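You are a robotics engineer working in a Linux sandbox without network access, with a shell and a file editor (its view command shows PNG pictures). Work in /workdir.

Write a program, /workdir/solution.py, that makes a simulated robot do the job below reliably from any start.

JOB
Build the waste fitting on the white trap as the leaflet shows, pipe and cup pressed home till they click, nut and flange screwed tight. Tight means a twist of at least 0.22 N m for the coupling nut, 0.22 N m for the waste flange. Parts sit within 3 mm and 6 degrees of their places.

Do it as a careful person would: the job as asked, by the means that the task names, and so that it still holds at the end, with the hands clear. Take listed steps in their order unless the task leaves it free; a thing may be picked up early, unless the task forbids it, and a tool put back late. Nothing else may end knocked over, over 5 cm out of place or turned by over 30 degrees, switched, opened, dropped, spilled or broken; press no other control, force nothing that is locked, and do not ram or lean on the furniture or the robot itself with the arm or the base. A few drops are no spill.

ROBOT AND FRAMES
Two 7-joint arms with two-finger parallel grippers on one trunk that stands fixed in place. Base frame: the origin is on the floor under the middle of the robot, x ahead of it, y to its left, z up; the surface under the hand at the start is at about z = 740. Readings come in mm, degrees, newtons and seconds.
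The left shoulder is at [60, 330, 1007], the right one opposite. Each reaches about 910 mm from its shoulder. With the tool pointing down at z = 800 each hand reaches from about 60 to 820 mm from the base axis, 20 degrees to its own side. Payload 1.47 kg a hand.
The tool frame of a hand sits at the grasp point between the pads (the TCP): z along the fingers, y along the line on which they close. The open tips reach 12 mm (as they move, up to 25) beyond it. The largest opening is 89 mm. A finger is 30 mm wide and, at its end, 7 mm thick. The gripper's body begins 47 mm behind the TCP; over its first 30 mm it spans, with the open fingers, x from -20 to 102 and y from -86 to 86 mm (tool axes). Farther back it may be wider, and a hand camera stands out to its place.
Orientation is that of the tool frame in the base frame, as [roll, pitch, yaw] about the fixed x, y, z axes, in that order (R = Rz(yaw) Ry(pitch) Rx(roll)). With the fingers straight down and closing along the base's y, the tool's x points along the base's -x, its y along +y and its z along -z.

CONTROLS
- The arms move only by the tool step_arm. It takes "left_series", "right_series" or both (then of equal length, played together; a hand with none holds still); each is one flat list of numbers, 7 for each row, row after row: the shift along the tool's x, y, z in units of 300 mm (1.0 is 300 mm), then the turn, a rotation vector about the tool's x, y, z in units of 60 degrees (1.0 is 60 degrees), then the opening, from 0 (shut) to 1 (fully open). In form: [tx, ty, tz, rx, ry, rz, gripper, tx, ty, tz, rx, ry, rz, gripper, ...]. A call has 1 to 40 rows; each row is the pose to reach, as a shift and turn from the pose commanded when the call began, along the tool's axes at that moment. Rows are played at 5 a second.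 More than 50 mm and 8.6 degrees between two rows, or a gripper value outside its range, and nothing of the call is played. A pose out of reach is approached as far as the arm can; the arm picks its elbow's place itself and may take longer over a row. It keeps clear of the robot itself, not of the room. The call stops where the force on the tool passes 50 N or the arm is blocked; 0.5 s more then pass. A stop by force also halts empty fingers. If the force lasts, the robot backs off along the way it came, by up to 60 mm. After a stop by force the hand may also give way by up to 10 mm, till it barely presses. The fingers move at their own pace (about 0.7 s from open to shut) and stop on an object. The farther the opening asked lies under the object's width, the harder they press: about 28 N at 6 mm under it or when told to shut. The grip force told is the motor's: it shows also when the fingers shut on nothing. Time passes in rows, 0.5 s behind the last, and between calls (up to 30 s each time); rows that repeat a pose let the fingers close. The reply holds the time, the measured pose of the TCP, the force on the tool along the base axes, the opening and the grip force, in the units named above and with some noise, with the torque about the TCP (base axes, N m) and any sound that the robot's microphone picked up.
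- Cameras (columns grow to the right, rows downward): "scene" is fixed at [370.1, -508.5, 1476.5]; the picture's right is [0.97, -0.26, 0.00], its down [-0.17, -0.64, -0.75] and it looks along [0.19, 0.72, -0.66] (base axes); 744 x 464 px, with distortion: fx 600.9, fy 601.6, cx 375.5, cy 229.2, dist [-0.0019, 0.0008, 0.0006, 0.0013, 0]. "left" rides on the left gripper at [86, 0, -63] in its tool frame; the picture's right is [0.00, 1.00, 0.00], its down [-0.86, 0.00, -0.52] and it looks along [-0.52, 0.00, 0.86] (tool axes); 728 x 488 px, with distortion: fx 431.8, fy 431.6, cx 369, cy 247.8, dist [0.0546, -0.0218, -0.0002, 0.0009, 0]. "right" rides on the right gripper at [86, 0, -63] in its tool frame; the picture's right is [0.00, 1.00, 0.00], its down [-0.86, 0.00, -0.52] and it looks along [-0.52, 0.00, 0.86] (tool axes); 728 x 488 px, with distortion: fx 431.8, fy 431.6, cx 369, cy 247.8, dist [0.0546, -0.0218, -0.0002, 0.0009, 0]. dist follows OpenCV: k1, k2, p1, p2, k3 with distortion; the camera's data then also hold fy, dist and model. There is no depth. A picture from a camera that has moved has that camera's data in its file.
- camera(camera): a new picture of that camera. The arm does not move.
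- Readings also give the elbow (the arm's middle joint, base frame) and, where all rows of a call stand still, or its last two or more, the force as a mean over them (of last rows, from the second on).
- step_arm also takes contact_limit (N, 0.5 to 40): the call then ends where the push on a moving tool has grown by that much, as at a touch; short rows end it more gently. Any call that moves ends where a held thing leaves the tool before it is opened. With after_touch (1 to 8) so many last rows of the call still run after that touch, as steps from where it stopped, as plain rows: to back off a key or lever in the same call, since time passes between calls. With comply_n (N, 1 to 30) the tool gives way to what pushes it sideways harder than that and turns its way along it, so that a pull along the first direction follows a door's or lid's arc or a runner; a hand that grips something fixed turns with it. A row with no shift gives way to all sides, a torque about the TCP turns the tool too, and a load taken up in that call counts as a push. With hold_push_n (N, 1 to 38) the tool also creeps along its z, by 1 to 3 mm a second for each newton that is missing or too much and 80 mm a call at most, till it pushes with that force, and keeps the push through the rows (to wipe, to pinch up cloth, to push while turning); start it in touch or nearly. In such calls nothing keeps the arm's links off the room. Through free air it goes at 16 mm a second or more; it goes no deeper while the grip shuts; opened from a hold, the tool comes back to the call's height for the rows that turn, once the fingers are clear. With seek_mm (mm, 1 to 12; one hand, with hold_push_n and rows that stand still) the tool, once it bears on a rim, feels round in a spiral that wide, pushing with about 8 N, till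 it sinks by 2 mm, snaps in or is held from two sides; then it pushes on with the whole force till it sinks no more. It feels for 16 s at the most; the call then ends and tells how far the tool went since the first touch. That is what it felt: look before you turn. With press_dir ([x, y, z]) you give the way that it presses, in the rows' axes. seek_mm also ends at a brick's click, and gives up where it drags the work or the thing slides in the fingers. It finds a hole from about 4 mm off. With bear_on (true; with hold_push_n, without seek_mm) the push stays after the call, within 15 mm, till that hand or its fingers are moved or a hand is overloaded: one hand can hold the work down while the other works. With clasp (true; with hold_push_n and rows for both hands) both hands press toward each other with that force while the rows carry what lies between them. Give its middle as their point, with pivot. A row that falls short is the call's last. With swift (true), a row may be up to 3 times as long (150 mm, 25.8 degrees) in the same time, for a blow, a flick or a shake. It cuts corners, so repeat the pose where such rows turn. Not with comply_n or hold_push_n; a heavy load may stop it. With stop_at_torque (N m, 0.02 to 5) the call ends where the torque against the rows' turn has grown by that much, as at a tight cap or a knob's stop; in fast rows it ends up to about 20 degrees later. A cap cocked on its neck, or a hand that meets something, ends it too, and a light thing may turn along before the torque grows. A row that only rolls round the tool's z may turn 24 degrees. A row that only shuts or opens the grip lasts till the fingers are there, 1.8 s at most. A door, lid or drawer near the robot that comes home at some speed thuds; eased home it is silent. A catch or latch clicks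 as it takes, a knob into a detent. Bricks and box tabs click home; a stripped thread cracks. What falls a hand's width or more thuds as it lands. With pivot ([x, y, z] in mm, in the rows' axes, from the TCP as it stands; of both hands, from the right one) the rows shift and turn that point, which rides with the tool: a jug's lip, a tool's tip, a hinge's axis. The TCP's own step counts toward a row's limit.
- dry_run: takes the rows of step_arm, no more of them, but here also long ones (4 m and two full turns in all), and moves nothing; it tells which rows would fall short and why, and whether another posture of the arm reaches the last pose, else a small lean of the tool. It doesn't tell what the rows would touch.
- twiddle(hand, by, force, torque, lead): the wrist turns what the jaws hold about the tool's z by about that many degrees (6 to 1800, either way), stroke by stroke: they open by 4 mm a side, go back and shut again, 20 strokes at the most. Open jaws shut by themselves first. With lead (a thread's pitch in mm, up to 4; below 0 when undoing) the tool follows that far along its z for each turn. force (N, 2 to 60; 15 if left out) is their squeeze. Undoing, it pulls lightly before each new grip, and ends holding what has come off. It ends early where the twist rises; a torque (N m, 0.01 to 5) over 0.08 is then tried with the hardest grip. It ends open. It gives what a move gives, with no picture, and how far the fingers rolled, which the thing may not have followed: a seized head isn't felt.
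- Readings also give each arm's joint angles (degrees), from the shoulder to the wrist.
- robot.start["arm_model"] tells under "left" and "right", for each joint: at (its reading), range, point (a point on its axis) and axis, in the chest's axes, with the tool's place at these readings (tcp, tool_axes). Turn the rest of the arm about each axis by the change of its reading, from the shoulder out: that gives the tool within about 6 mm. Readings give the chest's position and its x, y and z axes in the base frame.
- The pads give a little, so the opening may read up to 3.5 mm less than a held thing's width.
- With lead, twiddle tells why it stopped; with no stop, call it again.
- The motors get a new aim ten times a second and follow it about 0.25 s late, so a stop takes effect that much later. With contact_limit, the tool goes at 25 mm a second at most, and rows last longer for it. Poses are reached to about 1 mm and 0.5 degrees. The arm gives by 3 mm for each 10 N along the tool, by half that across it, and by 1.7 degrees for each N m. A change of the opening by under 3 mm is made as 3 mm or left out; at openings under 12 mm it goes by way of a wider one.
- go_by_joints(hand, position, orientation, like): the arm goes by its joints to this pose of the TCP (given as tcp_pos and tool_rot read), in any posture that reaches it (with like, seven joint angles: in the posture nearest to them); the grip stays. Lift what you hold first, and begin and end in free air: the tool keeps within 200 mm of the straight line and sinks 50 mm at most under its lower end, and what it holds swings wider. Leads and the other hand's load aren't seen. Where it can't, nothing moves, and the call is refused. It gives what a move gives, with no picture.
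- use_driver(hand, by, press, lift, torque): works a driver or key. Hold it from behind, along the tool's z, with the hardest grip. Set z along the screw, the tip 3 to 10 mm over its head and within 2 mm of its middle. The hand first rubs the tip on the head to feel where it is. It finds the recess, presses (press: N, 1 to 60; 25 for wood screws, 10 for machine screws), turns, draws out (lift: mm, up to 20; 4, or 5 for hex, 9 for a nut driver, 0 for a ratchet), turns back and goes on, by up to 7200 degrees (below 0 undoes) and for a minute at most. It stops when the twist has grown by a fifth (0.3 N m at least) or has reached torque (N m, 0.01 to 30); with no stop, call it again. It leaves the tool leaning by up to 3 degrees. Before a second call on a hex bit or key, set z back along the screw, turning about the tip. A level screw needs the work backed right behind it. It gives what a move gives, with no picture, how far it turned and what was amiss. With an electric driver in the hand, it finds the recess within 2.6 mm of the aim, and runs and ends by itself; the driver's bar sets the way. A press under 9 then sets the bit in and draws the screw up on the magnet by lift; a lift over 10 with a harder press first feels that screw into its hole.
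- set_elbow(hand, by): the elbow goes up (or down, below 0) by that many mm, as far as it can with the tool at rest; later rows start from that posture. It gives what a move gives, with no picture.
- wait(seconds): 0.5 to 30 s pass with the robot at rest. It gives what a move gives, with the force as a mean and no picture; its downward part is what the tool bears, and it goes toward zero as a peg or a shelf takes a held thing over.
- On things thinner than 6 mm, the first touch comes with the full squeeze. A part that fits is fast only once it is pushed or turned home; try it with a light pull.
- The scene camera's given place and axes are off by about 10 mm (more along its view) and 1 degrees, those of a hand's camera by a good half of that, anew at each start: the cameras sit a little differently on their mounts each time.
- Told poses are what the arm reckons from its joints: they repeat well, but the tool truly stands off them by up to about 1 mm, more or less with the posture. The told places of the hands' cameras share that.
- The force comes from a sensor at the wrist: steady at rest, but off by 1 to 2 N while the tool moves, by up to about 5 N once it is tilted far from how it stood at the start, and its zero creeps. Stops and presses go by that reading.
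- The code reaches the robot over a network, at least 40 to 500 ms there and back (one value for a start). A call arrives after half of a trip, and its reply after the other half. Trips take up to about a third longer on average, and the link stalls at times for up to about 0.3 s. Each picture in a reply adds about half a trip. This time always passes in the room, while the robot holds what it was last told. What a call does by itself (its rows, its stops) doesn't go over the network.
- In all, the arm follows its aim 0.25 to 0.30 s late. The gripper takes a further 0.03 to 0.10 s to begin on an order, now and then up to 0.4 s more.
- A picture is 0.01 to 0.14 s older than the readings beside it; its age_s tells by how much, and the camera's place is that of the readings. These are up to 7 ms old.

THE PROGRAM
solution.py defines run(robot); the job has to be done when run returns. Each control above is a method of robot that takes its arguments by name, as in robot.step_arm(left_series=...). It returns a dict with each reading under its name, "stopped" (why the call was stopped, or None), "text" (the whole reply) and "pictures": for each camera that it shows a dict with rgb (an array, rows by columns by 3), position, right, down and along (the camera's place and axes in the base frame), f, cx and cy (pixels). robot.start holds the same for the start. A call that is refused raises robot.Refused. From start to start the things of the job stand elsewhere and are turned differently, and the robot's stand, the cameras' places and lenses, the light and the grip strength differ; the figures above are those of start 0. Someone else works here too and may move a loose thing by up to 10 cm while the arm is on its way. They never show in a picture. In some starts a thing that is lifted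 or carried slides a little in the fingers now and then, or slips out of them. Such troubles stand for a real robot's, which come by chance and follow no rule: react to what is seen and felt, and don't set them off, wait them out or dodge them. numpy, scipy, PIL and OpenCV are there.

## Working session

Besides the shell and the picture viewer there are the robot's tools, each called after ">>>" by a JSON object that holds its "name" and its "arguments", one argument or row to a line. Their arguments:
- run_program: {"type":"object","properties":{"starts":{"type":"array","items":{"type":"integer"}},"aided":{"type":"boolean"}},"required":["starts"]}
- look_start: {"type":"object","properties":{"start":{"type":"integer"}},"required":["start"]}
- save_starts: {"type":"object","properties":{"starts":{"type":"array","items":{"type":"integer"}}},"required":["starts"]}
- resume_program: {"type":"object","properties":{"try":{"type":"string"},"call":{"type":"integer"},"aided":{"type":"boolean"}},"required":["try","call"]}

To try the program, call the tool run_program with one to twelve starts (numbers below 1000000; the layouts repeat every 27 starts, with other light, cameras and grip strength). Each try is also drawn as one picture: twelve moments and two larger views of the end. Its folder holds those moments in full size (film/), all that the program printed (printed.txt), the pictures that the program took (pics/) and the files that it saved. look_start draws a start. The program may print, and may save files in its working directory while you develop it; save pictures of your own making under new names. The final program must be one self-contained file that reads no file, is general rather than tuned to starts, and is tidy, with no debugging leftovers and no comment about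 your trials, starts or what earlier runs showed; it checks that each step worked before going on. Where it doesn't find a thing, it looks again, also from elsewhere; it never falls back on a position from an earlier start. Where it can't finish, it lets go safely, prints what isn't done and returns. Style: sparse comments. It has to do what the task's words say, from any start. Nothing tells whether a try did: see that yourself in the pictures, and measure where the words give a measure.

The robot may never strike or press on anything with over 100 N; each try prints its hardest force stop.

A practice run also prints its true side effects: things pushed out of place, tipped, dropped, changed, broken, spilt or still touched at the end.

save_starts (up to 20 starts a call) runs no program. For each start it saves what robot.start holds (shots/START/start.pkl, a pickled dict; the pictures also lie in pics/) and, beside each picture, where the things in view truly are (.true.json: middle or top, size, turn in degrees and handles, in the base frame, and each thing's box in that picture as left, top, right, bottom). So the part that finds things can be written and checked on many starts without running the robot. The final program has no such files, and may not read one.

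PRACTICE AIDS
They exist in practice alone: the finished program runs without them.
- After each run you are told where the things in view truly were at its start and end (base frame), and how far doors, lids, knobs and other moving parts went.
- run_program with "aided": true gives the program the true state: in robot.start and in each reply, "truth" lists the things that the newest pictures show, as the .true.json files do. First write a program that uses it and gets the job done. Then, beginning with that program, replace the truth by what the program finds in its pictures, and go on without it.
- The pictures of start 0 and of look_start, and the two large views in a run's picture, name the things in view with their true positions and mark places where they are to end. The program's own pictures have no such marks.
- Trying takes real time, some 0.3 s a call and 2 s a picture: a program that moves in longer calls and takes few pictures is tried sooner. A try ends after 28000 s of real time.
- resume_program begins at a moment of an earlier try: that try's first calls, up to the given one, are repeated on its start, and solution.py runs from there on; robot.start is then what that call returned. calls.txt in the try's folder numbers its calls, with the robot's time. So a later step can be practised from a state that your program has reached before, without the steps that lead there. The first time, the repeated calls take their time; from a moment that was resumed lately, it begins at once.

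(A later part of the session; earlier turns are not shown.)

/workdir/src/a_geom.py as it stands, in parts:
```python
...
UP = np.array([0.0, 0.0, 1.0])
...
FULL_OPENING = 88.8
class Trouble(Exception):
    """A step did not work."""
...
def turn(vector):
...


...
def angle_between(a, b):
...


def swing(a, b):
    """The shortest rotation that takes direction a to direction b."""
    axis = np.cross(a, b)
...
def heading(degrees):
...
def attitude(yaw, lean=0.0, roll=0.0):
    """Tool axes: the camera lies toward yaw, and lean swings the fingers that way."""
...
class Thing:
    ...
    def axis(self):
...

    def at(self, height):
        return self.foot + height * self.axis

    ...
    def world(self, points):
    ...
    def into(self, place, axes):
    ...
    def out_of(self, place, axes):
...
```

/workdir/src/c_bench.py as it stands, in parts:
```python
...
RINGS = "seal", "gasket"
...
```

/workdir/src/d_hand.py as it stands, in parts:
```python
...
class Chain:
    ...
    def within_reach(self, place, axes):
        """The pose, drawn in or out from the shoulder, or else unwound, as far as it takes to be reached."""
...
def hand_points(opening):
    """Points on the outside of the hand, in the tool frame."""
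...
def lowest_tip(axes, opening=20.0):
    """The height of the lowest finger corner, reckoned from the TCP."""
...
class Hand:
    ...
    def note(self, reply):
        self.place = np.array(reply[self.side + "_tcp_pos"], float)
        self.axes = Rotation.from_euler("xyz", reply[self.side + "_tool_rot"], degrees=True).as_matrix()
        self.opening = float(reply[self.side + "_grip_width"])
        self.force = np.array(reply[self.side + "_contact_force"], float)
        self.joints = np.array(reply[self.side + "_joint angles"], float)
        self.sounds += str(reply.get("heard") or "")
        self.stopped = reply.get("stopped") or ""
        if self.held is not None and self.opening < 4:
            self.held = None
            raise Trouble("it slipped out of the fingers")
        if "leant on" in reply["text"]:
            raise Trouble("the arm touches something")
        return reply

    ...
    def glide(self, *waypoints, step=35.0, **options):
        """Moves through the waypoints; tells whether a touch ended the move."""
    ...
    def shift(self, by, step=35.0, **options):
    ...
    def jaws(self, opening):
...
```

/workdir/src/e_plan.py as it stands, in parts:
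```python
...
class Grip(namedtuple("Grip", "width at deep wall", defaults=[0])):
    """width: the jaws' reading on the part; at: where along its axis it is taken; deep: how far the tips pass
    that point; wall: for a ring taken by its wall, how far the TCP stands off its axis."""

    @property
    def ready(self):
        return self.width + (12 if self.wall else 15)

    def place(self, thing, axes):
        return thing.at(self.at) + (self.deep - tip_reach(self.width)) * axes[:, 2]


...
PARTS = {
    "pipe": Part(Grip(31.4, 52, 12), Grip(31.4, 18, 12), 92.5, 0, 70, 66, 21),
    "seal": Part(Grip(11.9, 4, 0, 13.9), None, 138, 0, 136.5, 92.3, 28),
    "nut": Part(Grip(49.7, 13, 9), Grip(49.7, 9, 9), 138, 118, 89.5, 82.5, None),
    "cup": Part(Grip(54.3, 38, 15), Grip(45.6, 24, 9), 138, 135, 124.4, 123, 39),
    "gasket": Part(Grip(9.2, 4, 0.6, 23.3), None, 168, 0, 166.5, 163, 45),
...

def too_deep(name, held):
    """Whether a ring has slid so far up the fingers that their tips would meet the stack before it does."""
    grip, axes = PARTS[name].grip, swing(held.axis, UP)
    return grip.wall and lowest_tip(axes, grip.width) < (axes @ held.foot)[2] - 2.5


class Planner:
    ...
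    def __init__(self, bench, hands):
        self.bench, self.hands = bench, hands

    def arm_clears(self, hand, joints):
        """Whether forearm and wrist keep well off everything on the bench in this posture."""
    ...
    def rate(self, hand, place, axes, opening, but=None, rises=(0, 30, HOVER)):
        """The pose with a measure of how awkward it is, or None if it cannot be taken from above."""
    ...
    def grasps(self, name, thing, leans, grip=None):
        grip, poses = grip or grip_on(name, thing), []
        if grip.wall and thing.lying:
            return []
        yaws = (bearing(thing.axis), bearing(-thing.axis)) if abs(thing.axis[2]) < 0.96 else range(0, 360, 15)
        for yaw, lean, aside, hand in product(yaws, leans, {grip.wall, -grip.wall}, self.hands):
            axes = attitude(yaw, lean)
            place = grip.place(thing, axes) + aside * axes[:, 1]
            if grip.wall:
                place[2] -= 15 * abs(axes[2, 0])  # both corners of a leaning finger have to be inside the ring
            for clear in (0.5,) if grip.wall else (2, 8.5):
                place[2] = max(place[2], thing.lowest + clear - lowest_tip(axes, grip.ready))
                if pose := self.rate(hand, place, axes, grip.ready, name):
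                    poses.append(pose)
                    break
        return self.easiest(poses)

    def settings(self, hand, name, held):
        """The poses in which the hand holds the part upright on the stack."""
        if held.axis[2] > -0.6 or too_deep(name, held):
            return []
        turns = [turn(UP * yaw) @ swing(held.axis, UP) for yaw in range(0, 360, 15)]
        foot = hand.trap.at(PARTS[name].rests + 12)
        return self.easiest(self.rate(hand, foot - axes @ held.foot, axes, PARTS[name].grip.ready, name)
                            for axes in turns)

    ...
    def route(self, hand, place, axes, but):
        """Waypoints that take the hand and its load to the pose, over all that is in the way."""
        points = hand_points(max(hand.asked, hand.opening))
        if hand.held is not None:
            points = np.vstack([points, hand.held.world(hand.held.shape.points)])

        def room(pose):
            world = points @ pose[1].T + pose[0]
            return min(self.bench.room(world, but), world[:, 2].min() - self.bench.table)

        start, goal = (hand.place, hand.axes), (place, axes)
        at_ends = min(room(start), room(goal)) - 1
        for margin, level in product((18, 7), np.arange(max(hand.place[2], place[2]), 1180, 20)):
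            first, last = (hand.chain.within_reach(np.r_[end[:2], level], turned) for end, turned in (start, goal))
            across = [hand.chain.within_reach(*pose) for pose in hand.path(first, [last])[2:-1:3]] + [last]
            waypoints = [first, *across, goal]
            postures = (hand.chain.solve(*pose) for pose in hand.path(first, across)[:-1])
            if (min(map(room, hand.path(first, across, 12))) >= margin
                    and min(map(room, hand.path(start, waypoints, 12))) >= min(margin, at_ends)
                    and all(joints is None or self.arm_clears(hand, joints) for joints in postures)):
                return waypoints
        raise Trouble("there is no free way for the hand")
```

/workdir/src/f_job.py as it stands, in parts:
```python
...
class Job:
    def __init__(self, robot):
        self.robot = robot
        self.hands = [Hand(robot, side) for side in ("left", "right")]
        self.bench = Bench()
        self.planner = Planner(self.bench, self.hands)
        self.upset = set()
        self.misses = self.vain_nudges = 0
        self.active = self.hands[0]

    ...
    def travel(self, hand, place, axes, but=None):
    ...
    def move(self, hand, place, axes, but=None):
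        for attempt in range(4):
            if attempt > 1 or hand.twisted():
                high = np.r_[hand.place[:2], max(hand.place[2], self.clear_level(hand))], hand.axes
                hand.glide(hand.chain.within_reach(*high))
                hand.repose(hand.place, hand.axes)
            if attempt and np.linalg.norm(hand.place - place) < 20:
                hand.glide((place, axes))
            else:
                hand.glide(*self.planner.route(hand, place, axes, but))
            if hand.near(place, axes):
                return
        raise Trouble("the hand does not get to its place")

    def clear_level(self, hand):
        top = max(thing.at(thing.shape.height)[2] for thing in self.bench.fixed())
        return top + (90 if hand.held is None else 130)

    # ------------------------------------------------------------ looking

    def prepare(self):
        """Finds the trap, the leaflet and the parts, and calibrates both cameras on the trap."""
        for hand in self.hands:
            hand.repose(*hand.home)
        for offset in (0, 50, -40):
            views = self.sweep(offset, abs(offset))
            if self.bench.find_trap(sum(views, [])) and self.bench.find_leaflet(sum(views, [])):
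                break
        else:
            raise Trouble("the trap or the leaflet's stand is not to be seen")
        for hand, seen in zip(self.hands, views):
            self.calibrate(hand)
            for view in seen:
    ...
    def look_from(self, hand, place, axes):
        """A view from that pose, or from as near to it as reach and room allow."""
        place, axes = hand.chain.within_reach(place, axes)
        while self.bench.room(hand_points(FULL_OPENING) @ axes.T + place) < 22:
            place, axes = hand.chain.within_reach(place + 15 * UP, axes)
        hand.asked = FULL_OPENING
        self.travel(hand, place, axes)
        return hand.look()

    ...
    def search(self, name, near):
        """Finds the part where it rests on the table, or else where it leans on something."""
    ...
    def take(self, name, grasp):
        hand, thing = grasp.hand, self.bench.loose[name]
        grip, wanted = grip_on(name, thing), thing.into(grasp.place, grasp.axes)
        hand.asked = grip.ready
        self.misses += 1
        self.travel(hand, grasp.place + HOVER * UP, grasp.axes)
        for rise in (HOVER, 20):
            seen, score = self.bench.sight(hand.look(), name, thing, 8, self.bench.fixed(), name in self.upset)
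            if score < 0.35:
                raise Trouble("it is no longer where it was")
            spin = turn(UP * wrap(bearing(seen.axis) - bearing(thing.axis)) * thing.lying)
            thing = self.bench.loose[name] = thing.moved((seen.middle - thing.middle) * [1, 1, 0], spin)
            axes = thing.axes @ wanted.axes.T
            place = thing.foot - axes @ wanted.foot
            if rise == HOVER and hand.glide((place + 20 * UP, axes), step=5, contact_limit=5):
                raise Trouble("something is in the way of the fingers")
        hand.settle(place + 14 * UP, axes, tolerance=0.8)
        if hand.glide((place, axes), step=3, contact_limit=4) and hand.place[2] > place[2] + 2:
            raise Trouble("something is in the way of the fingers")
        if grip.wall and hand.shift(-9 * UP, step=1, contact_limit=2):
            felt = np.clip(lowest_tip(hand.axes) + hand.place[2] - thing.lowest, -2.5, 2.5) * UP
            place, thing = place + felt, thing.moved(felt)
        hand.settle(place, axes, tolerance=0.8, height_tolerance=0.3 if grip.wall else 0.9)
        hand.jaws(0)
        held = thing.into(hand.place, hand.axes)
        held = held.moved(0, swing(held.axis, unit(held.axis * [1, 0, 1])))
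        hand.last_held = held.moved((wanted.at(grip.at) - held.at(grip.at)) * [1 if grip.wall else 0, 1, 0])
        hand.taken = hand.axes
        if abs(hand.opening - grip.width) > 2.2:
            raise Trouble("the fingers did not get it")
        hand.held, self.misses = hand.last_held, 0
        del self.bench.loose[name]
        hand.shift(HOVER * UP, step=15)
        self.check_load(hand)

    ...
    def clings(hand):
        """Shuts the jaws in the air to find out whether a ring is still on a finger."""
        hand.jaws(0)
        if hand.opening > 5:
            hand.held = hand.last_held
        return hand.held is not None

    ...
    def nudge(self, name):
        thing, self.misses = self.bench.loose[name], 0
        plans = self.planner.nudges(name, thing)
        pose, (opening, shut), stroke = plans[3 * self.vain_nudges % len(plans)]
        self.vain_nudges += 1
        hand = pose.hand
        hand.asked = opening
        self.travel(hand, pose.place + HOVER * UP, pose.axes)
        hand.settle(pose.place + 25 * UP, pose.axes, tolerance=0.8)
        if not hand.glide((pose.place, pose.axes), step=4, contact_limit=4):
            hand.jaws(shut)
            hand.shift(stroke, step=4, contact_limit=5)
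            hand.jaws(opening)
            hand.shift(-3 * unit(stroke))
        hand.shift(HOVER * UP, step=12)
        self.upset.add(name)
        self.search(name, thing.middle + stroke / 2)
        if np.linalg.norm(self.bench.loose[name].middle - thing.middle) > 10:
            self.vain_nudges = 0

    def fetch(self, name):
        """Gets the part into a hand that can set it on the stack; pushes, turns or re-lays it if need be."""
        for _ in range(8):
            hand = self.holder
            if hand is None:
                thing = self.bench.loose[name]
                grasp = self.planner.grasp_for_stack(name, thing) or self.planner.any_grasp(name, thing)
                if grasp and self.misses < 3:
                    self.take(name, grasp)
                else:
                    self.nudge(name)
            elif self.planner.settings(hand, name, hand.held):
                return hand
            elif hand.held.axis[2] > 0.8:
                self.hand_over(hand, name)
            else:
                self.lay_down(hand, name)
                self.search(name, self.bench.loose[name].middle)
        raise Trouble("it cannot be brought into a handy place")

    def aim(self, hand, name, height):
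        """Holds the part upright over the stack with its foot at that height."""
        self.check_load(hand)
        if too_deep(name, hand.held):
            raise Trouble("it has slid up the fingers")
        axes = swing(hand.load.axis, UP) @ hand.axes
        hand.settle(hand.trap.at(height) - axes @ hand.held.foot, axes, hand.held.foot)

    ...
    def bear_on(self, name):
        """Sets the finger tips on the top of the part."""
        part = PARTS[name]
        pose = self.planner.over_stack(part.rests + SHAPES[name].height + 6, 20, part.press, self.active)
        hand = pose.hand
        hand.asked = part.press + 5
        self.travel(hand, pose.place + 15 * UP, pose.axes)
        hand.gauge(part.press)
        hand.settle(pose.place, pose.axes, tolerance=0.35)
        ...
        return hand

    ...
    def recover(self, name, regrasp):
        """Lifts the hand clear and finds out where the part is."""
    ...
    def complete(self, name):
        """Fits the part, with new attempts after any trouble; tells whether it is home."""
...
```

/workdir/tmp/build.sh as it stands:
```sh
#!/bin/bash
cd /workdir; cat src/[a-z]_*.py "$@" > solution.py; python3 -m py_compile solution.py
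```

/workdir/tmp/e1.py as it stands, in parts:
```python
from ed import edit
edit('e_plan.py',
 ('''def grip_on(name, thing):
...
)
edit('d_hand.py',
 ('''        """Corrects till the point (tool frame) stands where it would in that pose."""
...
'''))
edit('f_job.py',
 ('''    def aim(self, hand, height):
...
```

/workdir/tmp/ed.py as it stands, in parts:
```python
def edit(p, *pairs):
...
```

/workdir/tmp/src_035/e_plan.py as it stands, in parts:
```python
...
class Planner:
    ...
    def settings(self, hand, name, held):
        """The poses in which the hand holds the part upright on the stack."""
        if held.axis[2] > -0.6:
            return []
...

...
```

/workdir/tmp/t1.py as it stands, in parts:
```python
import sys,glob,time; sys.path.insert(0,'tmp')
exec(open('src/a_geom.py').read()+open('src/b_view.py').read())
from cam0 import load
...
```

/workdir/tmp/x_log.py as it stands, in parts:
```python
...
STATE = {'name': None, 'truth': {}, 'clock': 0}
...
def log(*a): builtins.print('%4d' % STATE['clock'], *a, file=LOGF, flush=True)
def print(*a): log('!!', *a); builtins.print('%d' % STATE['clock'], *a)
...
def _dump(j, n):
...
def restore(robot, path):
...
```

```bash
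cd /workdir && cp -r src tmp/src_095 && cd tmp && python3 - <<'E'
from ed import edit
edit('a_geom.py',("""    def at(self, height):
""","""    @property
    def tipped(self):
        \"\"\"Whether it lies a little askew, as on the plate's edge.\"\"\"
        return 4 < angle_between(self.axis, UP) < 16

    def at(self, height):
"""))
edit('d_hand.py',("self.opening < 4:","self.opening < 2:"))
edit('e_plan.py',
("""def too_deep(name, held):
    \"\"\"Whether a ring has slid so far up the fingers that their tips would meet the stack before it does.\"\"\"
    grip, axes = PARTS[name].grip, swing(held.axis, UP)
    return grip.wall and lowest_tip(axes, grip.width) < (axes @ held.foot)[2] - 2.5
""","""def badly_held(name, hand):
    \"\"\"Whether a ring hangs by a corner of the fingers, or sits so far up that their tips would meet the stack.\"\"\"
    grip, axes = PARTS[name].grip, swing(hand.held.axis, UP)
    too_deep = lowest_tip(axes, grip.width) < (axes @ hand.held.foot)[2] - 2.5
    return grip.wall and (too_deep or hand.opening < grip.width - 2.5)
"""),
("""        self.bench, self.hands = bench, hands
""","""        self.bench, self.hands = bench, hands
        self.missed = []
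"""),
("""        for yaw, lean, aside, hand in product(yaws, leans, {grip.wall, -grip.wall}, self.hands):
            axes = attitude(yaw, lean)
            place = grip.place(thing, axes) + aside * axes[:, 1]
            if grip.wall:
                place[2] -= 15 * abs(axes[2, 0])  # both corners of a leaning finger have to be inside the ring
""","""        slope = swing(UP, thing.axis if grip.wall and thing.tipped else UP)
        for yaw, lean, aside, hand in product(yaws, leans, {grip.wall, -grip.wall}, self.hands):
            axes = slope @ attitude(yaw, lean)
            place = grip.place(thing, axes) + aside * axes[:, 1]
            if grip.wall:
                place[2] -= 15 * abs(heading(lean)[1])  # both corners of a leaning finger have to be inside the ring
"""),
("""                    poses.append(pose)
                    break
""","""                    misses = sum(np.linalg.norm(place - miss.place) < 15 for miss in self.missed
                                 if angle_between(axes[:, 0], miss.axes[:, 0]) < 35)
                    poses.append(pose._replace(effort=pose.effort + 60 * misses))
                    break
"""),
("if held.axis[2] > -0.6 or too_deep(name, held):","if held.axis[2] > -0.6:"),
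("points = hand_points(max(hand.asked, hand.opening))","points = hand_points(hand.opening)"))
edit('f_job.py',
("self.misses = self.vain_nudges = 0","self.vain_nudges = 0"),
("""                high = np.r_[hand.place[:2], max(hand.place[2], self.clear_level(hand))], hand.axes
                hand.glide(hand.chain.within_reach(*high))
""","""                self.rise(hand)
"""),
("""        return top + (90 if hand.held is None else 130)
""","""        return top + (90 if hand.held is None else 130)

    def rise(self, hand):
        high = np.r_[hand.place[:2], max(hand.place[2], self.clear_level(hand))]
        hand.glide(hand.chain.within_reach(high, hand.axes))

    def open(self, hand, opening):
        \"\"\"Sets the empty jaws for the next move; where there is no room for them, the hand rises first.\"\"\"
        points = hand_points(opening) @ hand.axes.T + hand.place
        cramped = self.bench.room(np.vstack([points + rise * UP for rise in range(0, 200, 10)])) < 8
        if cramped and opening > hand.opening + 2:
            self.rise(hand)
        if abs(opening - hand.opening) > 2:
            hand.jaws(opening)
        hand.asked = opening
"""),
("""        hand.asked = FULL_OPENING
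        self.travel""","""        self.open(hand, FULL_OPENING)
        self.travel"""),
("""        hand.asked = grip.ready
        self.misses += 1
""","""        self.open(hand, grip.ready)
        self.planner.missed.append(grasp)
"""),
("if grip.wall and hand.shift(-9 * UP","if grip.wall and not thing.tipped and hand.shift(-9 * UP"),
("hand.held, self.misses = hand.last_held, 0","hand.held, self.planner.missed = hand.last_held, []"),
("if hand.opening > 5:","if hand.opening > 2:"),
("thing, self.misses = self.bench.loose[name], 0","thing, self.planner.missed = self.bench.loose[name], []"),
("""        hand.asked = opening
        self.travel""","""        self.open(hand, opening)
        self.travel"""),
("if grasp and self.misses < 3:","if grasp and len(self.planner.missed) < 3:"),
("elif self.planner.settings(hand, name, hand.held):","elif self.planner.settings(hand, name, hand.held) and not badly_held(name, hand):"),
("""        if too_deep(name, hand.held):
            raise Trouble("it has slid up the fingers")""","""        if badly_held(name, hand):
            raise Trouble("it has slid in the fingers")"""),
("hand.asked = part.press + 5","self.open(hand, part.press + 5)"),
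("""        hand.asked = grip.ready
        self.travel(hand, pose.place + hover""","""        self.open(hand, grip.ready)
        self.travel(hand, pose.place + hover"""),
("""            hand.asked = FULL_OPENING
            if not hand.near""","""            self.open(hand, FULL_OPENING)
            if not hand.near"""),
)
E
cd ..; grep -n "asked" src/f_job.py; cat tmp/x_resume2.py tmp/x_resume3.py; cat tmp/x_prop.py; grep -n "state" runs/095_start241/log.txt; awk '$2>515 && $2<522 || $2>573 && $2<580' runs/095_start241/calls.txt
```

```text
58:        hand.asked = opening
302:        taker.asked = grip.ready
473:        hand.asked = max(hand.opening, grip.ready)
509:        if hand.held is None and hand.asked == 0:

def run(robot):
    j = restore(robot, '/workdir/runs/%s/state_%s.pkl' % (RUN, NAMES[0]))
    name = NAMES[0]; STATE['name'] = name
    j.active = j.hands[ACTIVE]
    j.bench.loose.pop(name, None); j.upset.add(name)
    try:
        j.search(name, np.array(NEAR))
    except Trouble as t:
        print('search', t); return
    for name in NAMES:
        if not j.complete(name): break
    builtins.print(list(j.bench.built))

wrapm(Hand, 'jaws', after=lambda h, r, w: log('  jaws', round(w, 1), tell(h)))
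def run(robot):
    name = STATE['name'] = NAMES[0]
    j = restore(robot, '/workdir/runs/%s/state_%s.pkl' % (RUN, name))
    j.active = j.hands[ACTIVE]
    j.bench.loose.pop(name, None); j.upset.add(name)
    j.active.shift(60 * UP)
    j.leans_at(name, j.bench.ground(np.array(NEAR)))
    try: j.fetch(name); builtins.print('got it')
    except Trouble as t: print(t)
    LOGF.flush(); builtins.print(open('log.txt').read()[:2500])

def run(robot):
    j = Job(robot); j.prepare()
    rng = np.random.default_rng(int(abs(robot.start['left_tcp_pos'][0] * 10 + j.hands[0].mount[0] * 1000)))
    out = []
    def get(name, first=0):
        for attempt in range(first, 8):
            try:
                if attempt: j.recover(name, attempt % 2 == 0)
                elif name not in j.bench.loose: j.search(name, None)
                hand = j.fetch(name)
                axes = j.planner.settings(hand, name, hand.held)[0].axes
                j.travel(hand, hand.trap.at(215) - axes @ hand.held.foot, axes)
                j.check_load(hand)
                return hand, attempt
            except (Trouble, robot.Refused) as e:
                log('!!', name, e)
                if isinstance(e, Lost): break
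                if name not in j.bench.loose: j.upset.add(name)
        return None, attempt
    for name in rng.permutation(DROPS):
        name = str(name)
        STATE['name'] = name; log('==', name)
        hand, n = get(name)
        if hand is None: out.append(name + ' FIRST FAIL'); break
        try:
            for _ in range(300):
                other = str(rng.choice([k for k in j.bench.loose if k not in ('seal', 'gasket')] + ['trap']))
                o = j.bench.trap if other == 'trap' else j.bench.loose[other]
                top = 60 if other == 'trap' else 32 if other == 'pipe' else o.shape.height
                foot = np.r_[o.middle[:2], 740 + top + 14] + heading(rng.uniform(0, 360)) * (o.shape.radius + rng.uniform(-4, 14))
                axes = turn(UP * rng.uniform(0, 360)) @ swing(hand.held.axis, UP)
                spot = foot - axes @ hand.held.foot
                p = j.planner.rate(hand, spot, axes, hand.opening + 16)
                if p and p.effort < 90 and j.bench.room(hand.held.out_of(spot, axes).world(hand.held.shape.points)) > 4: break
            j.travel(hand, spot + 60 * UP, axes); hand.glide((spot, axes), step=10)
            centre = hand.load.middle
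            hand.held = None; hand.jaws(hand.opening + 14)
            turns = [turn(UP * twist) for twist in (8, 16, 8, 0, -8, -16, -8, 0)]
            hand.play([(centre + r @ (hand.place - centre), r @ hand.axes) for r in turns])
            hand.shift(30 * UP)
        except (Trouble, robot.Refused) as e: log('!! in drop', e)
        j.upset.add(name); t0 = STATE['clock']
        _dump(j, name)
        t = [t for t in robot.camera(camera='scene')['truth'] if t['name'].endswith(name)]; _count(); t = t[0] if t else None
        log('landed', other, o.middle, t and (t['centre'], t['tilt']))
        hand, n = get(name, 1)
        tt = STATE['truth'].get(name)
        out.append('%s on %s z%s t%s %s %ds' % (name, other, t and t['centre'][2] - 740, t and t['tilt'], 'FAIL' if hand is None else 'ok%d' % n, STATE['clock'] - t0))
        if hand is None: break
        try: j.lay_down(hand, name, False)
        except Trouble as e: log('!!', e); out.append('lay: %s' % e); break
    builtins.print(' | '.join(out))
6:  80 state pipe after call 38
21: 174 state seal after call 77
49: 295 state nut after call 154
63: 430 state cup after call 192
78: 494 state gasket after call 233
245 515.5 s step_arm
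246 515.9 s camera
247 519.7 s step_arm
248 520.0 s camera
249 521.9 s step_arm
278 574.7 s step_arm
279 576.4 s step_arm
280 577.6 s step_arm
```

```bash
cd /workdir && cat tmp/x4.py tmp/x_resume.py; cat > tmp/x4.py <<'E'
RUN, NAMES, ACTIVE, NEAR = '095_start241', ['gasket'], 0, [650, 100, 900]
E
tmp/build.sh tmp/x_log.py tmp/x4.py tmp/x_resume2.py
```

```text
RUN='076_start1014'; NAMES=['seal']; ACTIVE=1; NEAR=[550.,-48,740]

def run(robot):
    j = restore(robot, '/workdir/runs/%s/state_%s.pkl' % (RUN, NAMES[0]))
    for name in NAMES:
        if not j.complete(name): break
    builtins.print(list(j.bench.built))
```

>>> {"name": "resume_program", "arguments": {
  "try": "095_start241",
  "call": 280,
  "aided": true
}}

```text
start 241: the program ran to its end; ended at 669 s after 57 calls; force stops 1, the hardest at 50 N; side effects: none; picture: runs/096_start241/film.png
truly, at the start (base frame, mm): pipe seal middle [496.0, 209.0, 744.0], turned 177.0 degrees; waste gasket middle [644.0, -143.0, 744.0], turned 104.0 degrees; basin plug middle [726.0, -129.0, 755.0], turned -41.0 degrees; tail pipe middle [507.0, 57.0, 756.0], turned -57.0 degrees; coupling nut middle [767.0, 51.0, 751.0], turned 113.0 degrees; waste cup middle [686.0, 309.0, 762.0], turned 167.0 degrees; waste flange middle [611.0, -242.0, 754.0], turned 125.0 degrees
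truly, at the end (base frame, mm): waste gasket middle [651.0, 100.0, 908.0], turned 167.0 degrees; basin plug middle [726.0, -129.0, 755.0], turned -41.0 degrees; tail pipe middle [650.0, 100.0, 842.0], turned -75.0 degrees; coupling nut middle [650.0, 100.0, 833.0], turned 136.0 degrees; waste cup middle [650.0, 100.0, 886.0], turned 145.0 degrees; waste flange middle [611.0, -242.0, 754.0], turned 125.0 degrees; leaflet middle [937.0, 1.0, 873.0], turned -87.0 degrees
['pipe', 'seal', 'nut', 'cup', 'gasket']
```

```bash
cd /workdir && cut -c1-200 runs/096_start241/log.txt; cat > tmp/x_held.py <<'E'
def run(robot):
    name = STATE['name'] = NAMES[0]
    j = restore(robot, '/workdir/runs/%s/state_%s.pkl' % (RUN, name))
    thing = j.bench.loose.pop(name)
    hand = j.active = j.hands[ACTIVE]
    hand.taken = attitude(-15, 9); hand.asked = 0
    hand.held = hand.last_held = thing.into(np.array([648.9, -116.9, 767.1]), hand.taken)
    j.bench.loose[name] = thing
    _fetch = j.fetch
    j.fetch = lambda n: (j.holder and j.bench.loose.pop(n, None), _fetch(n))[1]
    builtins.print(j.complete(name))
E
tmp/build.sh tmp/x_log.py tmp/x4.py tmp/x_held.py
```

```text
 581 loose gasket(691,166) flange(610,-239) plug(725,-127)
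 584   confirm True turned 10 [0.0, 0.0] err [0.3 0.3 0.4] tilt 10/171
 584 state gasket after call 5
 584 == gasket
 584 take left [678.5 186.4 771.3] [45. -9. -4.] effort 89
 602   shut w 9.6 low corner 4.8 [-0.3 -0.1 -0.5]
 603   load [-0.1  0.3  0.5] turn 1.1 [0.72, 0.76] w 9.6 err [-0.4  0.5 -0.9] tilt 9/171
 608   load [-0.1 -0.5  0.9] turn 0.7 [0.76, 0.77] w 9.6 err [-0.1  0.9 -0.4] tilt 1/179
 611   load [-0.   0.1  0. ] turn 0.2 [0.8, 0.8] w 9.6 err [ 0.1  0.7 -0.5] tilt 1/179
 620   let go l [660.3 121.6 935.1] [-24.   0.  -2.] w9.6 F[0.2 0.2 0. ] [  0.   -0.9 166.6]
 623   push 9  tips [ 10.2  20.4 168.3] w 9.6 [-1.7  1.   9.5]
 627   push 2.5  tips [ 10.1  20.5 168.4] w 12.4 [1.  0.1 2.8]
 640   stack [  0.4   0.2 165.7] 0.82 err [-0.3  1.2 -0.7] tilt 2/178
 647   gauge 45 -> 44.9 asked 45.0
 658   push 13  tips [  0.3  -0.8 172.9] w 45.6 [-0.3 -0.2 10.1]
 659   push 13  tips [  0.2  -0.9 172.9] w 46.0 [-0.6  0.2 12.8]
 661   >> ['stopped in row 4 (left hand): the force on the tool passed its limit at 50 N (the readings are from after the stop)']
 668   stack [  0.2  -0.4 163.4] 0.9 err [-0.6  0.4 -0.9] tilt 0/180
```

>>> {"name": "resume_program", "arguments": {
  "try": "095_start241",
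  "call": 247,
  "aided": true
}}

```text
start 241: the program ran to its end; ended at 635 s after 67 calls; force stops 0; side effects: none; picture: runs/097_start241/film.png
truly, at the start (base frame, mm): pipe seal middle [496.0, 209.0, 744.0], turned 177.0 degrees; waste gasket middle [644.0, -143.0, 744.0], turned 104.0 degrees; basin plug middle [726.0, -129.0, 755.0], turned -41.0 degrees; tail pipe middle [507.0, 57.0, 756.0], turned -57.0 degrees; coupling nut middle [767.0, 51.0, 751.0], turned 113.0 degrees; waste cup middle [686.0, 309.0, 762.0], turned 167.0 degrees; waste flange middle [611.0, -242.0, 754.0], turned 125.0 degrees
truly, at the end (base frame, mm): waste gasket middle [651.0, 100.0, 908.0], turned 85.0 degrees; basin plug middle [726.0, -129.0, 755.0], turned -41.0 degrees; tail pipe middle [650.0, 100.0, 842.0], turned -75.0 degrees; coupling nut middle [650.0, 100.0, 833.0], turned 136.0 degrees; waste cup middle [650.0, 100.0, 886.0], turned 145.0 degrees; waste flange middle [611.0, -242.0, 754.0], turned 125.0 degrees; leaflet middle [937.0, 1.0, 873.0], turned -87.0 degrees
True
```

```bash
cd /workdir && cut -c1-200 runs/097_start241/log.txt
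```

```text
 519 state gasket after call 0
 519 == gasket
 519 lay down
 528   let go l [662.  262.8 778.9] [-15.   9.   0.] w4.0 F[0.6 0.2 0. ] [  9.4 138.5  12.2]
 531   push 4  tips [ 16.  161.9  12.9] w 4.0 [0.7 0.7 3.6]
 541   >> ['stopped in row 4 (left hand): the held thing left the tool']
 545   shut w 0.0 low corner 27.0 [ 0.4  0.1 -0.2]
 551 loose gasket(654,219) flange(610,-239) plug(725,-127)
 551 take left [660.1 242.3 767.8] [-15.  -0.   0.] effort 13
 567   touch True low corner 1.0 [ 0.3  0.4 -0.1]
 572   shut w 9.6 low corner 5.0 [ 0.4 -0.2 -0.6]
 574   load [-0.3 -0.1  0.5] turn 0.1 [0.79, 0.79] w 9.6 err [-0.3  0.7 -1. ] tilt 0/0
 577   load [-0.6 -0.3 -0. ] turn 0.1 [0.79, 0.79] w 9.6 err [-0.8  0.9 -1. ] tilt 0/0
 581   load [0.4 0.1 0. ] turn 0.1 [0.81, 0.81] w 9.6 err [-0.3  0.6 -0.7] tilt 0/0
 587   let go l [657.6 122.5 935.1] [-18.  -0.  -0.] w9.6 F[0.9 0.1 0. ] [ -0.4  -0.1 166.6]
 589   push 9  tips [  8.   21.4 169. ] w 9.6 [0.9 0.4 7.7]
 593   push 2.5  tips [  7.9  21.6 169. ] w 12.4 [-0.5  0.4  2.5]
 607   stack [ -0.    0.1 165. ] 0.84 err [ 0.3  1.  -0.3] tilt 1/1
 614   gauge 45 -> 44.9 asked 45.0
 624   push 13  tips [  0.1  -0.5 172.9] w 45.1 [ 0.  -0.3 10.2]
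 625   push 13  tips [  0.2  -0.4 172.8] w 45.6 [-0.9  0.1 13.2]
 634   stack [ -0.1  -0.1 163.3] 0.9 err [-0.9  0.7 -1. ] tilt 0/0
```

```bash
cd /workdir && grep -B1 "passed its limit" runs/0[4-9]*/log.txt | cut -c1-200; awk '$2>650 && $2<666' runs/096_start241/calls.txt
```

```text
runs/066_start151/log.txt- 529   load [ 0.4 -0.2  0.1] turn 0.0 [0.64, 0.64] w 8.8 err [-0.4  0.8  0.9] tilt 0/1
runs/066_start151/log.txt: 532   >> ['stops so far: 1, the hardest at 51 N', 'stopped in row 1 (left hand): the force on the tool passed its limit at 51 N (the readings are from after the stop)']
--
runs/089_start230/log.txt- 237   wipe {'hold_push_n': 14} [-178.3 -476.7    0.1] 21.6 [-3.2  1.9 15.4]
runs/089_start230/log.txt: 238   >> ['stopped in row 6 (right hand): the force on the tool passed its limit at 50 N (the readings are from after the stop)']
--
runs/096_start241/log.txt- 659   push 13  tips [  0.2  -0.9 172.9] w 46.0 [-0.6  0.2 12.8]
runs/096_start241/log.txt: 661   >> ['stopped in row 4 (left hand): the force on the tool passed its limit at 50 N (the readings are from after the stop)']
325 650.7 s step_arm
326 651.8 s step_arm
327 652.9 s step_arm
328 653.9 s step_arm
329 656.5 s step_arm
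330 658.1 s step_arm
331 659.8 s step_arm
332 661.4 s step_arm
333 663.5 s step_arm
334 665.0 s step_arm
```

```bash
cd /workdir && cat tmp/x_prop2.py | head -70
```

```text
_complete = Job.complete
OUT = []
wrapm(Bench, 'perched', after=lambda b, r, *a: STATE.update(perch=round(float(r[1]), 2)))
def _complete2(j, name):
    robot = j.robot; STATE['name'] = name
    rng = np.random.default_rng(int(abs(robot.start['left_tcp_pos'][0] * 10 + j.hands[0].mount[0] * 1000)) + len(name))
    if PROBE and name in j.bench.loose:
        saved = j.bench.loose.pop(name); r = j.on_stack(j.active, name)
        OUT.append('%s absent %s%s' % (name, STATE['perch'], ' FALSE' if r or name in j.bench.loose else '')); j.bench.loose[name] = saved
    t = None
    if name in DROPS and name in j.bench.loose:
        try:
            j.search(name, j.bench.loose[name].middle)
            thing = j.bench.loose[name]; grip = Grip(2 * thing.shape.radius, 4, 3) if name in RINGS else PARTS[name].grip
            g = j.planner.grasps(name, thing, (0,), grip)[0]; hand = g.hand; hand.asked = grip.ready
            j.travel(hand, g.place + 40 * UP, g.axes); hand.glide((g.place, g.axes), step=4, contact_limit=4)
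            hand.jaws(grip.width - 4); log('pinch w', hand.opening); hand.held = hand.last_held = thing.into(hand.place, hand.axes); del j.bench.loose[name]
            hand.shift(60 * UP, step=15)
            for _ in range(400):
                other = str(rng.choice([k for k in j.bench.loose if k not in RINGS] + ['trap']))
                o = j.bench.trap if other == 'trap' else j.bench.loose[other]
                top = 50 if other == 'trap' else o.shape.height
                foot = np.r_[o.middle[:2], 740 + top + 8] + heading(rng.uniform(0, 360)) * (o.shape.radius + rng.uniform(-6, 12) + 25 * (other == 'trap'))
                axes = turn(UP * rng.uniform(0, 360)) @ swing(hand.held.axis, UP)
                spot = foot - axes @ hand.held.foot
                p = j.planner.rate(hand, spot, axes, hand.opening + 16)
                if p and p.effort < 90 and j.bench.room(hand.held.out_of(spot, axes).world(hand.held.shape.points)) > 4: break
            j.travel(hand, spot + 60 * UP, axes); hand.glide((spot, axes), step=10)
            hand.held = None; hand.jaws(hand.opening + 16); hand.shift(40 * UP)
        except (Trouble, robot.Refused, IndexError) as e: log('!! in drop', e)
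        j.upset.add(name); _dump(j, name + '2')
        t = [t for t in robot.camera(camera='scene')['truth'] if t['name'].endswith(name)]; _count(); t = t[0] if t else dict(centre=[0, 0, 0], tilt='?')
        log('landed', t['centre'], t['tilt'])
        try: j.recover(name, False)
        except Trouble as e: log('!!', e)
    t0 = STATE['clock']; ok = _complete(j, name)
    if t: OUT.append('%s on %s z%s t%s %s %ds' % (name, locals().get('other'), t['centre'][2] - 740, t['tilt'], ok, STATE['clock'] - t0))
    if not ok or name == 'plug': builtins.print(' | '.join(OUT))
    return ok
Job.complete = _complete2
```

```bash
cd /workdir && cat > tmp/x_plate.py <<'E'

_complete = Job.complete
OUT = []
def _complete2(j, name):
    robot = j.robot; STATE['name'] = name
    if name not in RINGS: return _complete(j, name)
    rng = np.random.default_rng(int(abs(robot.start['left_tcp_pos'][0] * 10 + j.hands[0].mount[0] * 1000)) + len(name))
    try:
        j.search(name, j.bench.loose[name].middle)
        thing = j.bench.loose[name]; grip = Grip(2 * thing.shape.radius, 4, 3)
        g = j.planner.grasps(name, thing, (0,), grip)[0]; hand = g.hand; j.open(hand, grip.ready)
        j.travel(hand, g.place + 40 * UP, g.axes); hand.glide((g.place, g.axes), step=4, contact_limit=4)
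        hand.jaws(grip.width * 0.65); log('pinch w', hand.opening); hand.held = hand.last_held = thing.into(hand.place, hand.axes); del j.bench.loose[name]
        hand.shift(60 * UP, step=15)
        for _ in range(1500):
            u, s, d = rng.uniform(-1, 1), rng.choice([-1, 1]), rng.uniform(-14, 14)
            own = np.array([s * (55 + d), 70 * u, 16] if rng.random() < .5 else [55 * u, s * (70 + d), 16])
            foot = j.bench.trap.world(own)
            axes = turn(UP * rng.uniform(0, 360)) @ swing(hand.held.axis, UP)
            spot = foot - axes @ hand.held.foot
            p = j.planner.rate(hand, spot, axes, grip.width + 4)
            if p and p.effort < 90 and j.bench.room(hand.held.out_of(spot, axes).world(hand.held.shape.points)) > 2: break
        j.travel(hand, spot + 60 * UP, axes); hand.glide((spot, axes), step=10)
        hand.held = None; hand.jaws(grip.width + 4); hand.shift(40 * UP)
    except (Trouble, robot.Refused, IndexError) as e: log('!! in drop', e); OUT.append('in drop: %s' % e)
    j.upset.add(name); _dump(j, name + '2')
    t0 = STATE['clock']
    try: j.recover(name, False)
    except Trouble as e: log('!!', e)
    t = j.bench.loose.get(name); where = t and (j.bench.trap.own(t.middle).round(), round(angle_between(t.axis, UP)))
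    ok = _complete(j, name)
    OUT.append('%s at %s %s %ds' % (name, where, ok, STATE['clock'] - t0))
    if not ok or name == 'gasket': builtins.print(' | '.join(OUT)); return False
    return ok
Job.complete = _complete2
E
tmp/build.sh tmp/x_log.py tmp/x_plate.py
```

```text
(no output)
```

>>> {"name": "run_program", "arguments": {
  "starts": [247,248,249,250,251,252,253,254,255,256],
  "aided": true
}}

```text
start 247: the program ran to its end; ended at 686 s after 371 calls; force stops 0; side effects: none; picture: runs/098_start247/film.png
truly, at the start (base frame, mm): pipe seal middle [575.0, 217.0, 744.0], turned -130.0 degrees; waste gasket middle [514.0, -177.0, 744.0], turned 122.0 degrees; basin plug middle [716.0, -178.0, 755.0], turned -174.0 degrees; tail pipe middle [589.0, 125.0, 756.0], turned 127.0 degrees; coupling nut middle [716.0, 96.0, 751.0], turned -170.0 degrees; waste cup middle [611.0, -172.0, 762.0], turned -142.0 degrees; waste flange middle [705.0, -384.0, 754.0], turned 136.0 degrees
truly, at the end (base frame, mm): waste gasket middle [600.0, -51.0, 908.0], turned 137.0 degrees; tail pipe middle [600.0, -50.0, 842.0], turned 62.0 degrees; coupling nut middle [600.0, -50.0, 833.0], turned 159.0 degrees; waste cup middle [600.0, -50.0, 886.0], turned -121.0 degrees
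seal at (array([-26., 267.,   4.]), 0) True 170s | gasket at (array([-115.,  -39.,    5.]), 0) True 109s
685 not fitted: gasket, flange, plug

start 248: the program ran to its end; ended at 872 s after 398 calls; force stops 0; side effects: none; picture: runs/098_start248/film.png
truly, at the start (base frame, mm): pipe seal middle [529.0, 21.0, 744.0], turned -159.0 degrees; waste gasket middle [589.0, -108.0, 744.0], turned -75.0 degrees; basin plug middle [693.0, -212.0, 755.0], turned 36.0 degrees; tail pipe middle [539.0, 245.0, 756.0], turned 52.0 degrees; coupling nut middle [747.0, 205.0, 751.0], turned -152.0 degrees; waste cup middle [666.0, 229.0, 762.0], turned -79.0 degrees; waste flange middle [499.0, 106.0, 754.0], turned 140.0 degrees
truly, at the end (base frame, mm): waste gasket middle [650.0, 50.0, 908.0], turned 11.0 degrees; basin plug middle [693.0, -212.0, 755.0], turned 36.0 degrees; tail pipe middle [650.0, 50.0, 842.0], turned 126.0 degrees; coupling nut middle [650.0, 50.0, 833.0], turned -163.0 degrees; waste cup middle [650.0, 50.0, 886.0], turned -85.0 degrees; waste flange middle [499.0, 106.0, 754.0], turned 140.0 degrees
120 pipe: it slipped out of the fingers
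seal at (array([-102.,  -32.,    4.]), 0) True 187s | gasket at (array([-53.,  84.,   8.]), 9) True 121s
871 not fitted: gasket, flange, plug

start 249: the program ran to its end; ended at 765 s after 388 calls; force stops 1, the hardest at 50 N; side effects: none; picture: runs/098_start249/film.png
truly, at the start (base frame, mm): pipe seal middle [716.0, -51.0, 744.0], turned 52.0 degrees; waste gasket middle [575.0, -80.0, 744.0], turned -101.0 degrees; basin plug middle [451.0, -112.0, 755.0], turned -9.0 degrees; tail pipe middle [713.0, 179.0, 756.0], turned 156.0 degrees; coupling nut middle [604.0, 192.0, 751.0], turned 103.0 degrees; waste cup middle [443.0, 58.0, 762.0], turned 125.0 degrees; waste flange middle [583.0, -224.0, 754.0], turned -5.0 degrees
truly, at the end (base frame, mm): waste gasket middle [600.0, 50.0, 908.0], turned -121.0 degrees; basin plug middle [451.0, -112.0, 755.0], turned -9.0 degrees; tail pipe middle [600.0, 50.0, 842.0], turned -106.0 degrees; coupling nut middle [600.0, 50.0, 833.0], turned 89.0 degrees; waste cup middle [600.0, 50.0, 886.0], turned 120.0 degrees; waste flange middle [583.0, -224.0, 754.0], turned -5.0 degrees
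706 gasket: it does not show in the fingers
seal at (array([115., -91.,   4.]), 0) True 148s | gasket at (array([ 53., -86.,   4.]), 0) True 103s
765 not fitted: gasket, flange, plug

start 250: the program ran to its end; ended at 686 s after 367 calls; force stops 0; side effects: none; picture: runs/098_start250/film.png
truly, at the start (base frame, mm): pipe seal middle [538.0, -33.0, 744.0], turned 121.0 degrees; waste gasket middle [443.0, 113.0, 744.0], turned 151.0 degrees; basin plug middle [552.0, -147.0, 755.0], turned -155.0 degrees; tail pipe middle [526.0, 138.0, 756.0], turned 55.0 degrees; coupling nut middle [499.0, 380.0, 751.0], turned 77.0 degrees; waste cup middle [529.0, -239.0, 762.0], turned 150.0 degrees; waste flange middle [680.0, -66.0, 754.0], turned -9.0 degrees
truly, at the end (base frame, mm): waste gasket middle [600.0, 100.0, 908.0], turned 151.0 degrees; basin plug middle [552.0, -147.0, 755.0], turned -155.0 degrees; tail pipe middle [600.0, 100.0, 842.0], turned 59.0 degrees; coupling nut middle [600.0, 100.0, 833.0], turned 45.0 degrees; waste cup middle [600.0, 100.0, 886.0], turned 166.0 degrees; waste flange middle [680.0, -66.0, 754.0], turned -9.0 degrees
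seal at (array([ -58., -129.,    4.]), 0) True 148s | gasket at (array([-150.,   11.,    5.]), 0) True 104s
685 not fitted: gasket, flange, plug

start 251: the program ran to its end; ended at 777 s after 405 calls; force stops 0; side effects: none; picture: runs/098_start251/film.png
truly, at the start (base frame, mm): pipe seal middle [680.0, -42.0, 744.0], turned -177.0 degrees; waste gasket middle [401.0, -64.0, 744.0], turned 22.0 degrees; basin plug middle [478.0, 103.0, 755.0], turned 108.0 degrees; tail pipe middle [668.0, 343.0, 756.0], turned 76.0 degrees; coupling nut middle [572.0, 280.0, 751.0], turned 167.0 degrees; waste cup middle [368.0, 38.0, 762.0], turned -33.0 degrees; waste flange middle [795.0, -257.0, 754.0], turned -97.0 degrees
truly, at the end (base frame, mm): waste gasket middle [601.0, 50.0, 908.0], turned 45.0 degrees; tail pipe middle [600.0, 50.0, 842.0], turned -20.0 degrees; coupling nut middle [600.0, 50.0, 833.0], turned 132.0 degrees; waste cup middle [600.0, 50.0, 886.0], turned -21.0 degrees; waste flange middle [795.0, -257.0, 754.0], turned -97.0 degrees
93 pipe: it is no longer where it was
seal at (array([ 79., -83.,   4.]), 0) True 170s | gasket at (array([-204., -120.,    5.]), 0) True 119s
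776 not fitted: gasket, flange, plug

start 252: the program ran to its end; ended at 842 s after 468 calls; force stops 0; side effects: none; picture: runs/098_start252/film.png
truly, at the start (base frame, mm): pipe seal middle [565.0, 356.0, 744.0], turned 87.0 degrees; waste gasket middle [700.0, -106.0, 744.0], turned -52.0 degrees; basin plug middle [490.0, 125.0, 755.0], turned 58.0 degrees; tail pipe middle [720.0, 298.0, 756.0], turned -120.0 degrees; coupling nut middle [688.0, 451.0, 751.0], turned 95.0 degrees; waste cup middle [728.0, -8.0, 762.0], turned -27.0 degrees; waste flange middle [609.0, -40.0, 754.0], turned 107.0 degrees
truly, at the end (base frame, mm): waste gasket middle [601.0, 150.0, 908.0], turned -21.0 degrees; basin plug middle [490.0, 125.0, 755.0], turned 58.0 degrees; tail pipe middle [600.0, 150.0, 842.0], turned 0.0 degrees; coupling nut middle [600.0, 150.0, 833.0], turned 60.0 degrees; waste cup middle [600.0, 150.0, 886.0], turned -13.0 degrees; waste flange middle [609.0, -40.0, 754.0], turned 107.0 degrees
131 pipe: it is no longer where it was
seal at (array([-35., 204.,   4.]), 0) True 125s | gasket at (array([  98., -260.,    5.]), 0) True 176s
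842 not fitted: gasket, flange, plug

start 253: the program ran to its end; ended at 887 s after 447 calls; force stops 0; side effects: none; picture: runs/098_start253/film.png
truly, at the start (base frame, mm): pipe seal middle [613.0, 443.0, 744.0], turned 115.0 degrees; waste gasket middle [623.0, -76.0, 744.0], turned -166.0 degrees; basin plug middle [725.0, -64.0, 755.0], turned 31.0 degrees; tail pipe middle [541.0, 328.0, 756.0], turned 62.0 degrees; coupling nut middle [688.0, 320.0, 751.0], turned -110.0 degrees; waste cup middle [519.0, 218.0, 762.0], turned 122.0 degrees; waste flange middle [663.0, -201.0, 754.0], turned 2.0 degrees
truly, at the end (base frame, mm): waste gasket middle [600.0, 100.0, 908.0], turned -126.0 degrees; basin plug middle [725.0, -64.0, 755.0], turned 31.0 degrees; tail pipe middle [600.0, 100.0, 842.0], turned 46.0 degrees; coupling nut middle [600.0, 100.0, 833.0], turned -171.0 degrees; waste cup middle [600.0, 100.0, 886.0], turned 115.0 degrees; waste flange middle [663.0, -201.0, 754.0], turned 2.0 degrees
321 seal: it slipped out of the fingers
495 nut: it slipped out of the fingers
seal at (array([  7., 349.,   4.]), 0) True 253s | gasket at (array([-52., -79.,  10.]), 10) True 119s
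887 not fitted: gasket, flange, plug

start 254: the program ran to its end; ended at 866 s after 454 calls; force stops 0; side effects: none; picture: runs/098_start254/film.png
truly, at the start (base frame, mm): pipe seal middle [523.0, 154.0, 744.0], turned 135.0 degrees; waste gasket middle [475.0, -94.0, 744.0], turned 36.0 degrees; basin plug middle [624.0, -327.0, 755.0], turned -119.0 degrees; tail pipe middle [469.0, 24.0, 756.0], turned -129.0 degrees; coupling nut middle [560.0, 249.0, 751.0], turned -132.0 degrees; waste cup middle [664.0, 74.0, 762.0], turned 165.0 degrees; waste flange middle [706.0, -259.0, 754.0], turned -68.0 degrees
truly, at the end (base frame, mm): waste gasket middle [600.0, -50.0, 908.0], turned -52.0 degrees; tail pipe middle [600.0, -50.0, 842.0], turned 59.0 degrees; coupling nut middle [600.0, -50.0, 833.0], turned -149.0 degrees; waste cup middle [600.0, -50.0, 886.0], turned 164.0 degrees
312 seal: it is no longer where it was
475 nut: it slipped out of the fingers
seal at (array([-74., 205.,   4.]), 0) True 236s | gasket at (array([49., 76.,  5.]), 0) True 119s
865 not fitted: gasket, flange, plug

start 255: the program ran to its end; ended at 775 s after 317 calls; force stops 0; side effects: none; picture: runs/098_start255/film.png
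truly, at the start (base frame, mm): pipe seal middle [685.0, 281.0, 744.0], turned 79.0 degrees; waste gasket middle [561.0, -95.0, 744.0], turned 105.0 degrees; basin plug middle [643.0, -42.0, 755.0], turned -70.0 degrees; tail pipe middle [538.0, 141.0, 756.0], turned 142.0 degrees; coupling nut middle [754.0, 262.0, 751.0], turned -166.0 degrees; waste cup middle [555.0, 251.0, 762.0], turned 152.0 degrees; waste flange middle [443.0, -75.0, 754.0], turned -75.0 degrees
truly, at the end (base frame, mm): pipe seal middle [695.0, 52.0, 750.0], turned 25.0 degrees; waste gasket middle [561.0, -95.0, 744.0], turned 105.0 degrees; basin plug middle [643.0, -42.0, 755.0], turned -70.0 degrees; tail pipe middle [650.0, 100.0, 842.0], turned 131.0 degrees; coupling nut middle [754.0, 262.0, 751.0], turned -166.0 degrees; waste cup middle [555.0, 251.0, 762.0], turned 152.0 degrees; waste flange middle [443.0, -75.0, 754.0], turned -75.0 degrees
256 seal: the fingers did not get it
294 seal: the fingers did not get it
324 seal: it is no longer where it was
402 seal: it is no longer where it was
433 seal: it is no longer where it was
462 seal: it is no longer where it was
481 seal: no hand can get at it
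513 seal: it is no longer where it was
546 seal: it is no longer where it was
577 seal: it is no longer where it was
688 seal: no hand can get at it
763 seal: it is no longer where it was
seal at (array([ 55., -61.,   9.]), 0) False 550s
775 not fitted: seal, nut, cup, gasket, flange, plug

start 256: the program ran to its end; ended at 620 s after 344 calls; force stops 0; side effects: none; picture: runs/098_start256/film.png
truly, at the start (base frame, mm): pipe seal middle [455.0, 342.0, 744.0], turned 70.0 degrees; waste gasket middle [519.0, -9.0, 744.0], turned -168.0 degrees; basin plug middle [577.0, -182.0, 755.0], turned 87.0 degrees; tail pipe middle [757.0, 410.0, 756.0], turned -56.0 degrees; coupling nut middle [677.0, 300.0, 751.0], turned -116.0 degrees; waste cup middle [563.0, 245.0, 762.0], turned 139.0 degrees; waste flange middle [672.0, -42.0, 754.0], turned 155.0 degrees
truly, at the end (base frame, mm): waste gasket middle [600.0, 100.0, 908.0], turned 58.0 degrees; basin plug middle [577.0, -182.0, 755.0], turned 87.0 degrees; tail pipe middle [600.0, 100.0, 842.0], turned 59.0 degrees; coupling nut middle [600.0, 100.0, 833.0], turned -141.0 degrees; waste cup middle [600.0, 100.0, 886.0], turned 132.0 degrees; waste flange middle [672.0, -42.0, 754.0], turned 155.0 degrees
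seal at (array([-140.,  320.,    4.]), 0) True 126s | gasket at (array([-49.,  76.,   9.]), 8) True 92s
619 not fitted: gasket, flange, plug
```

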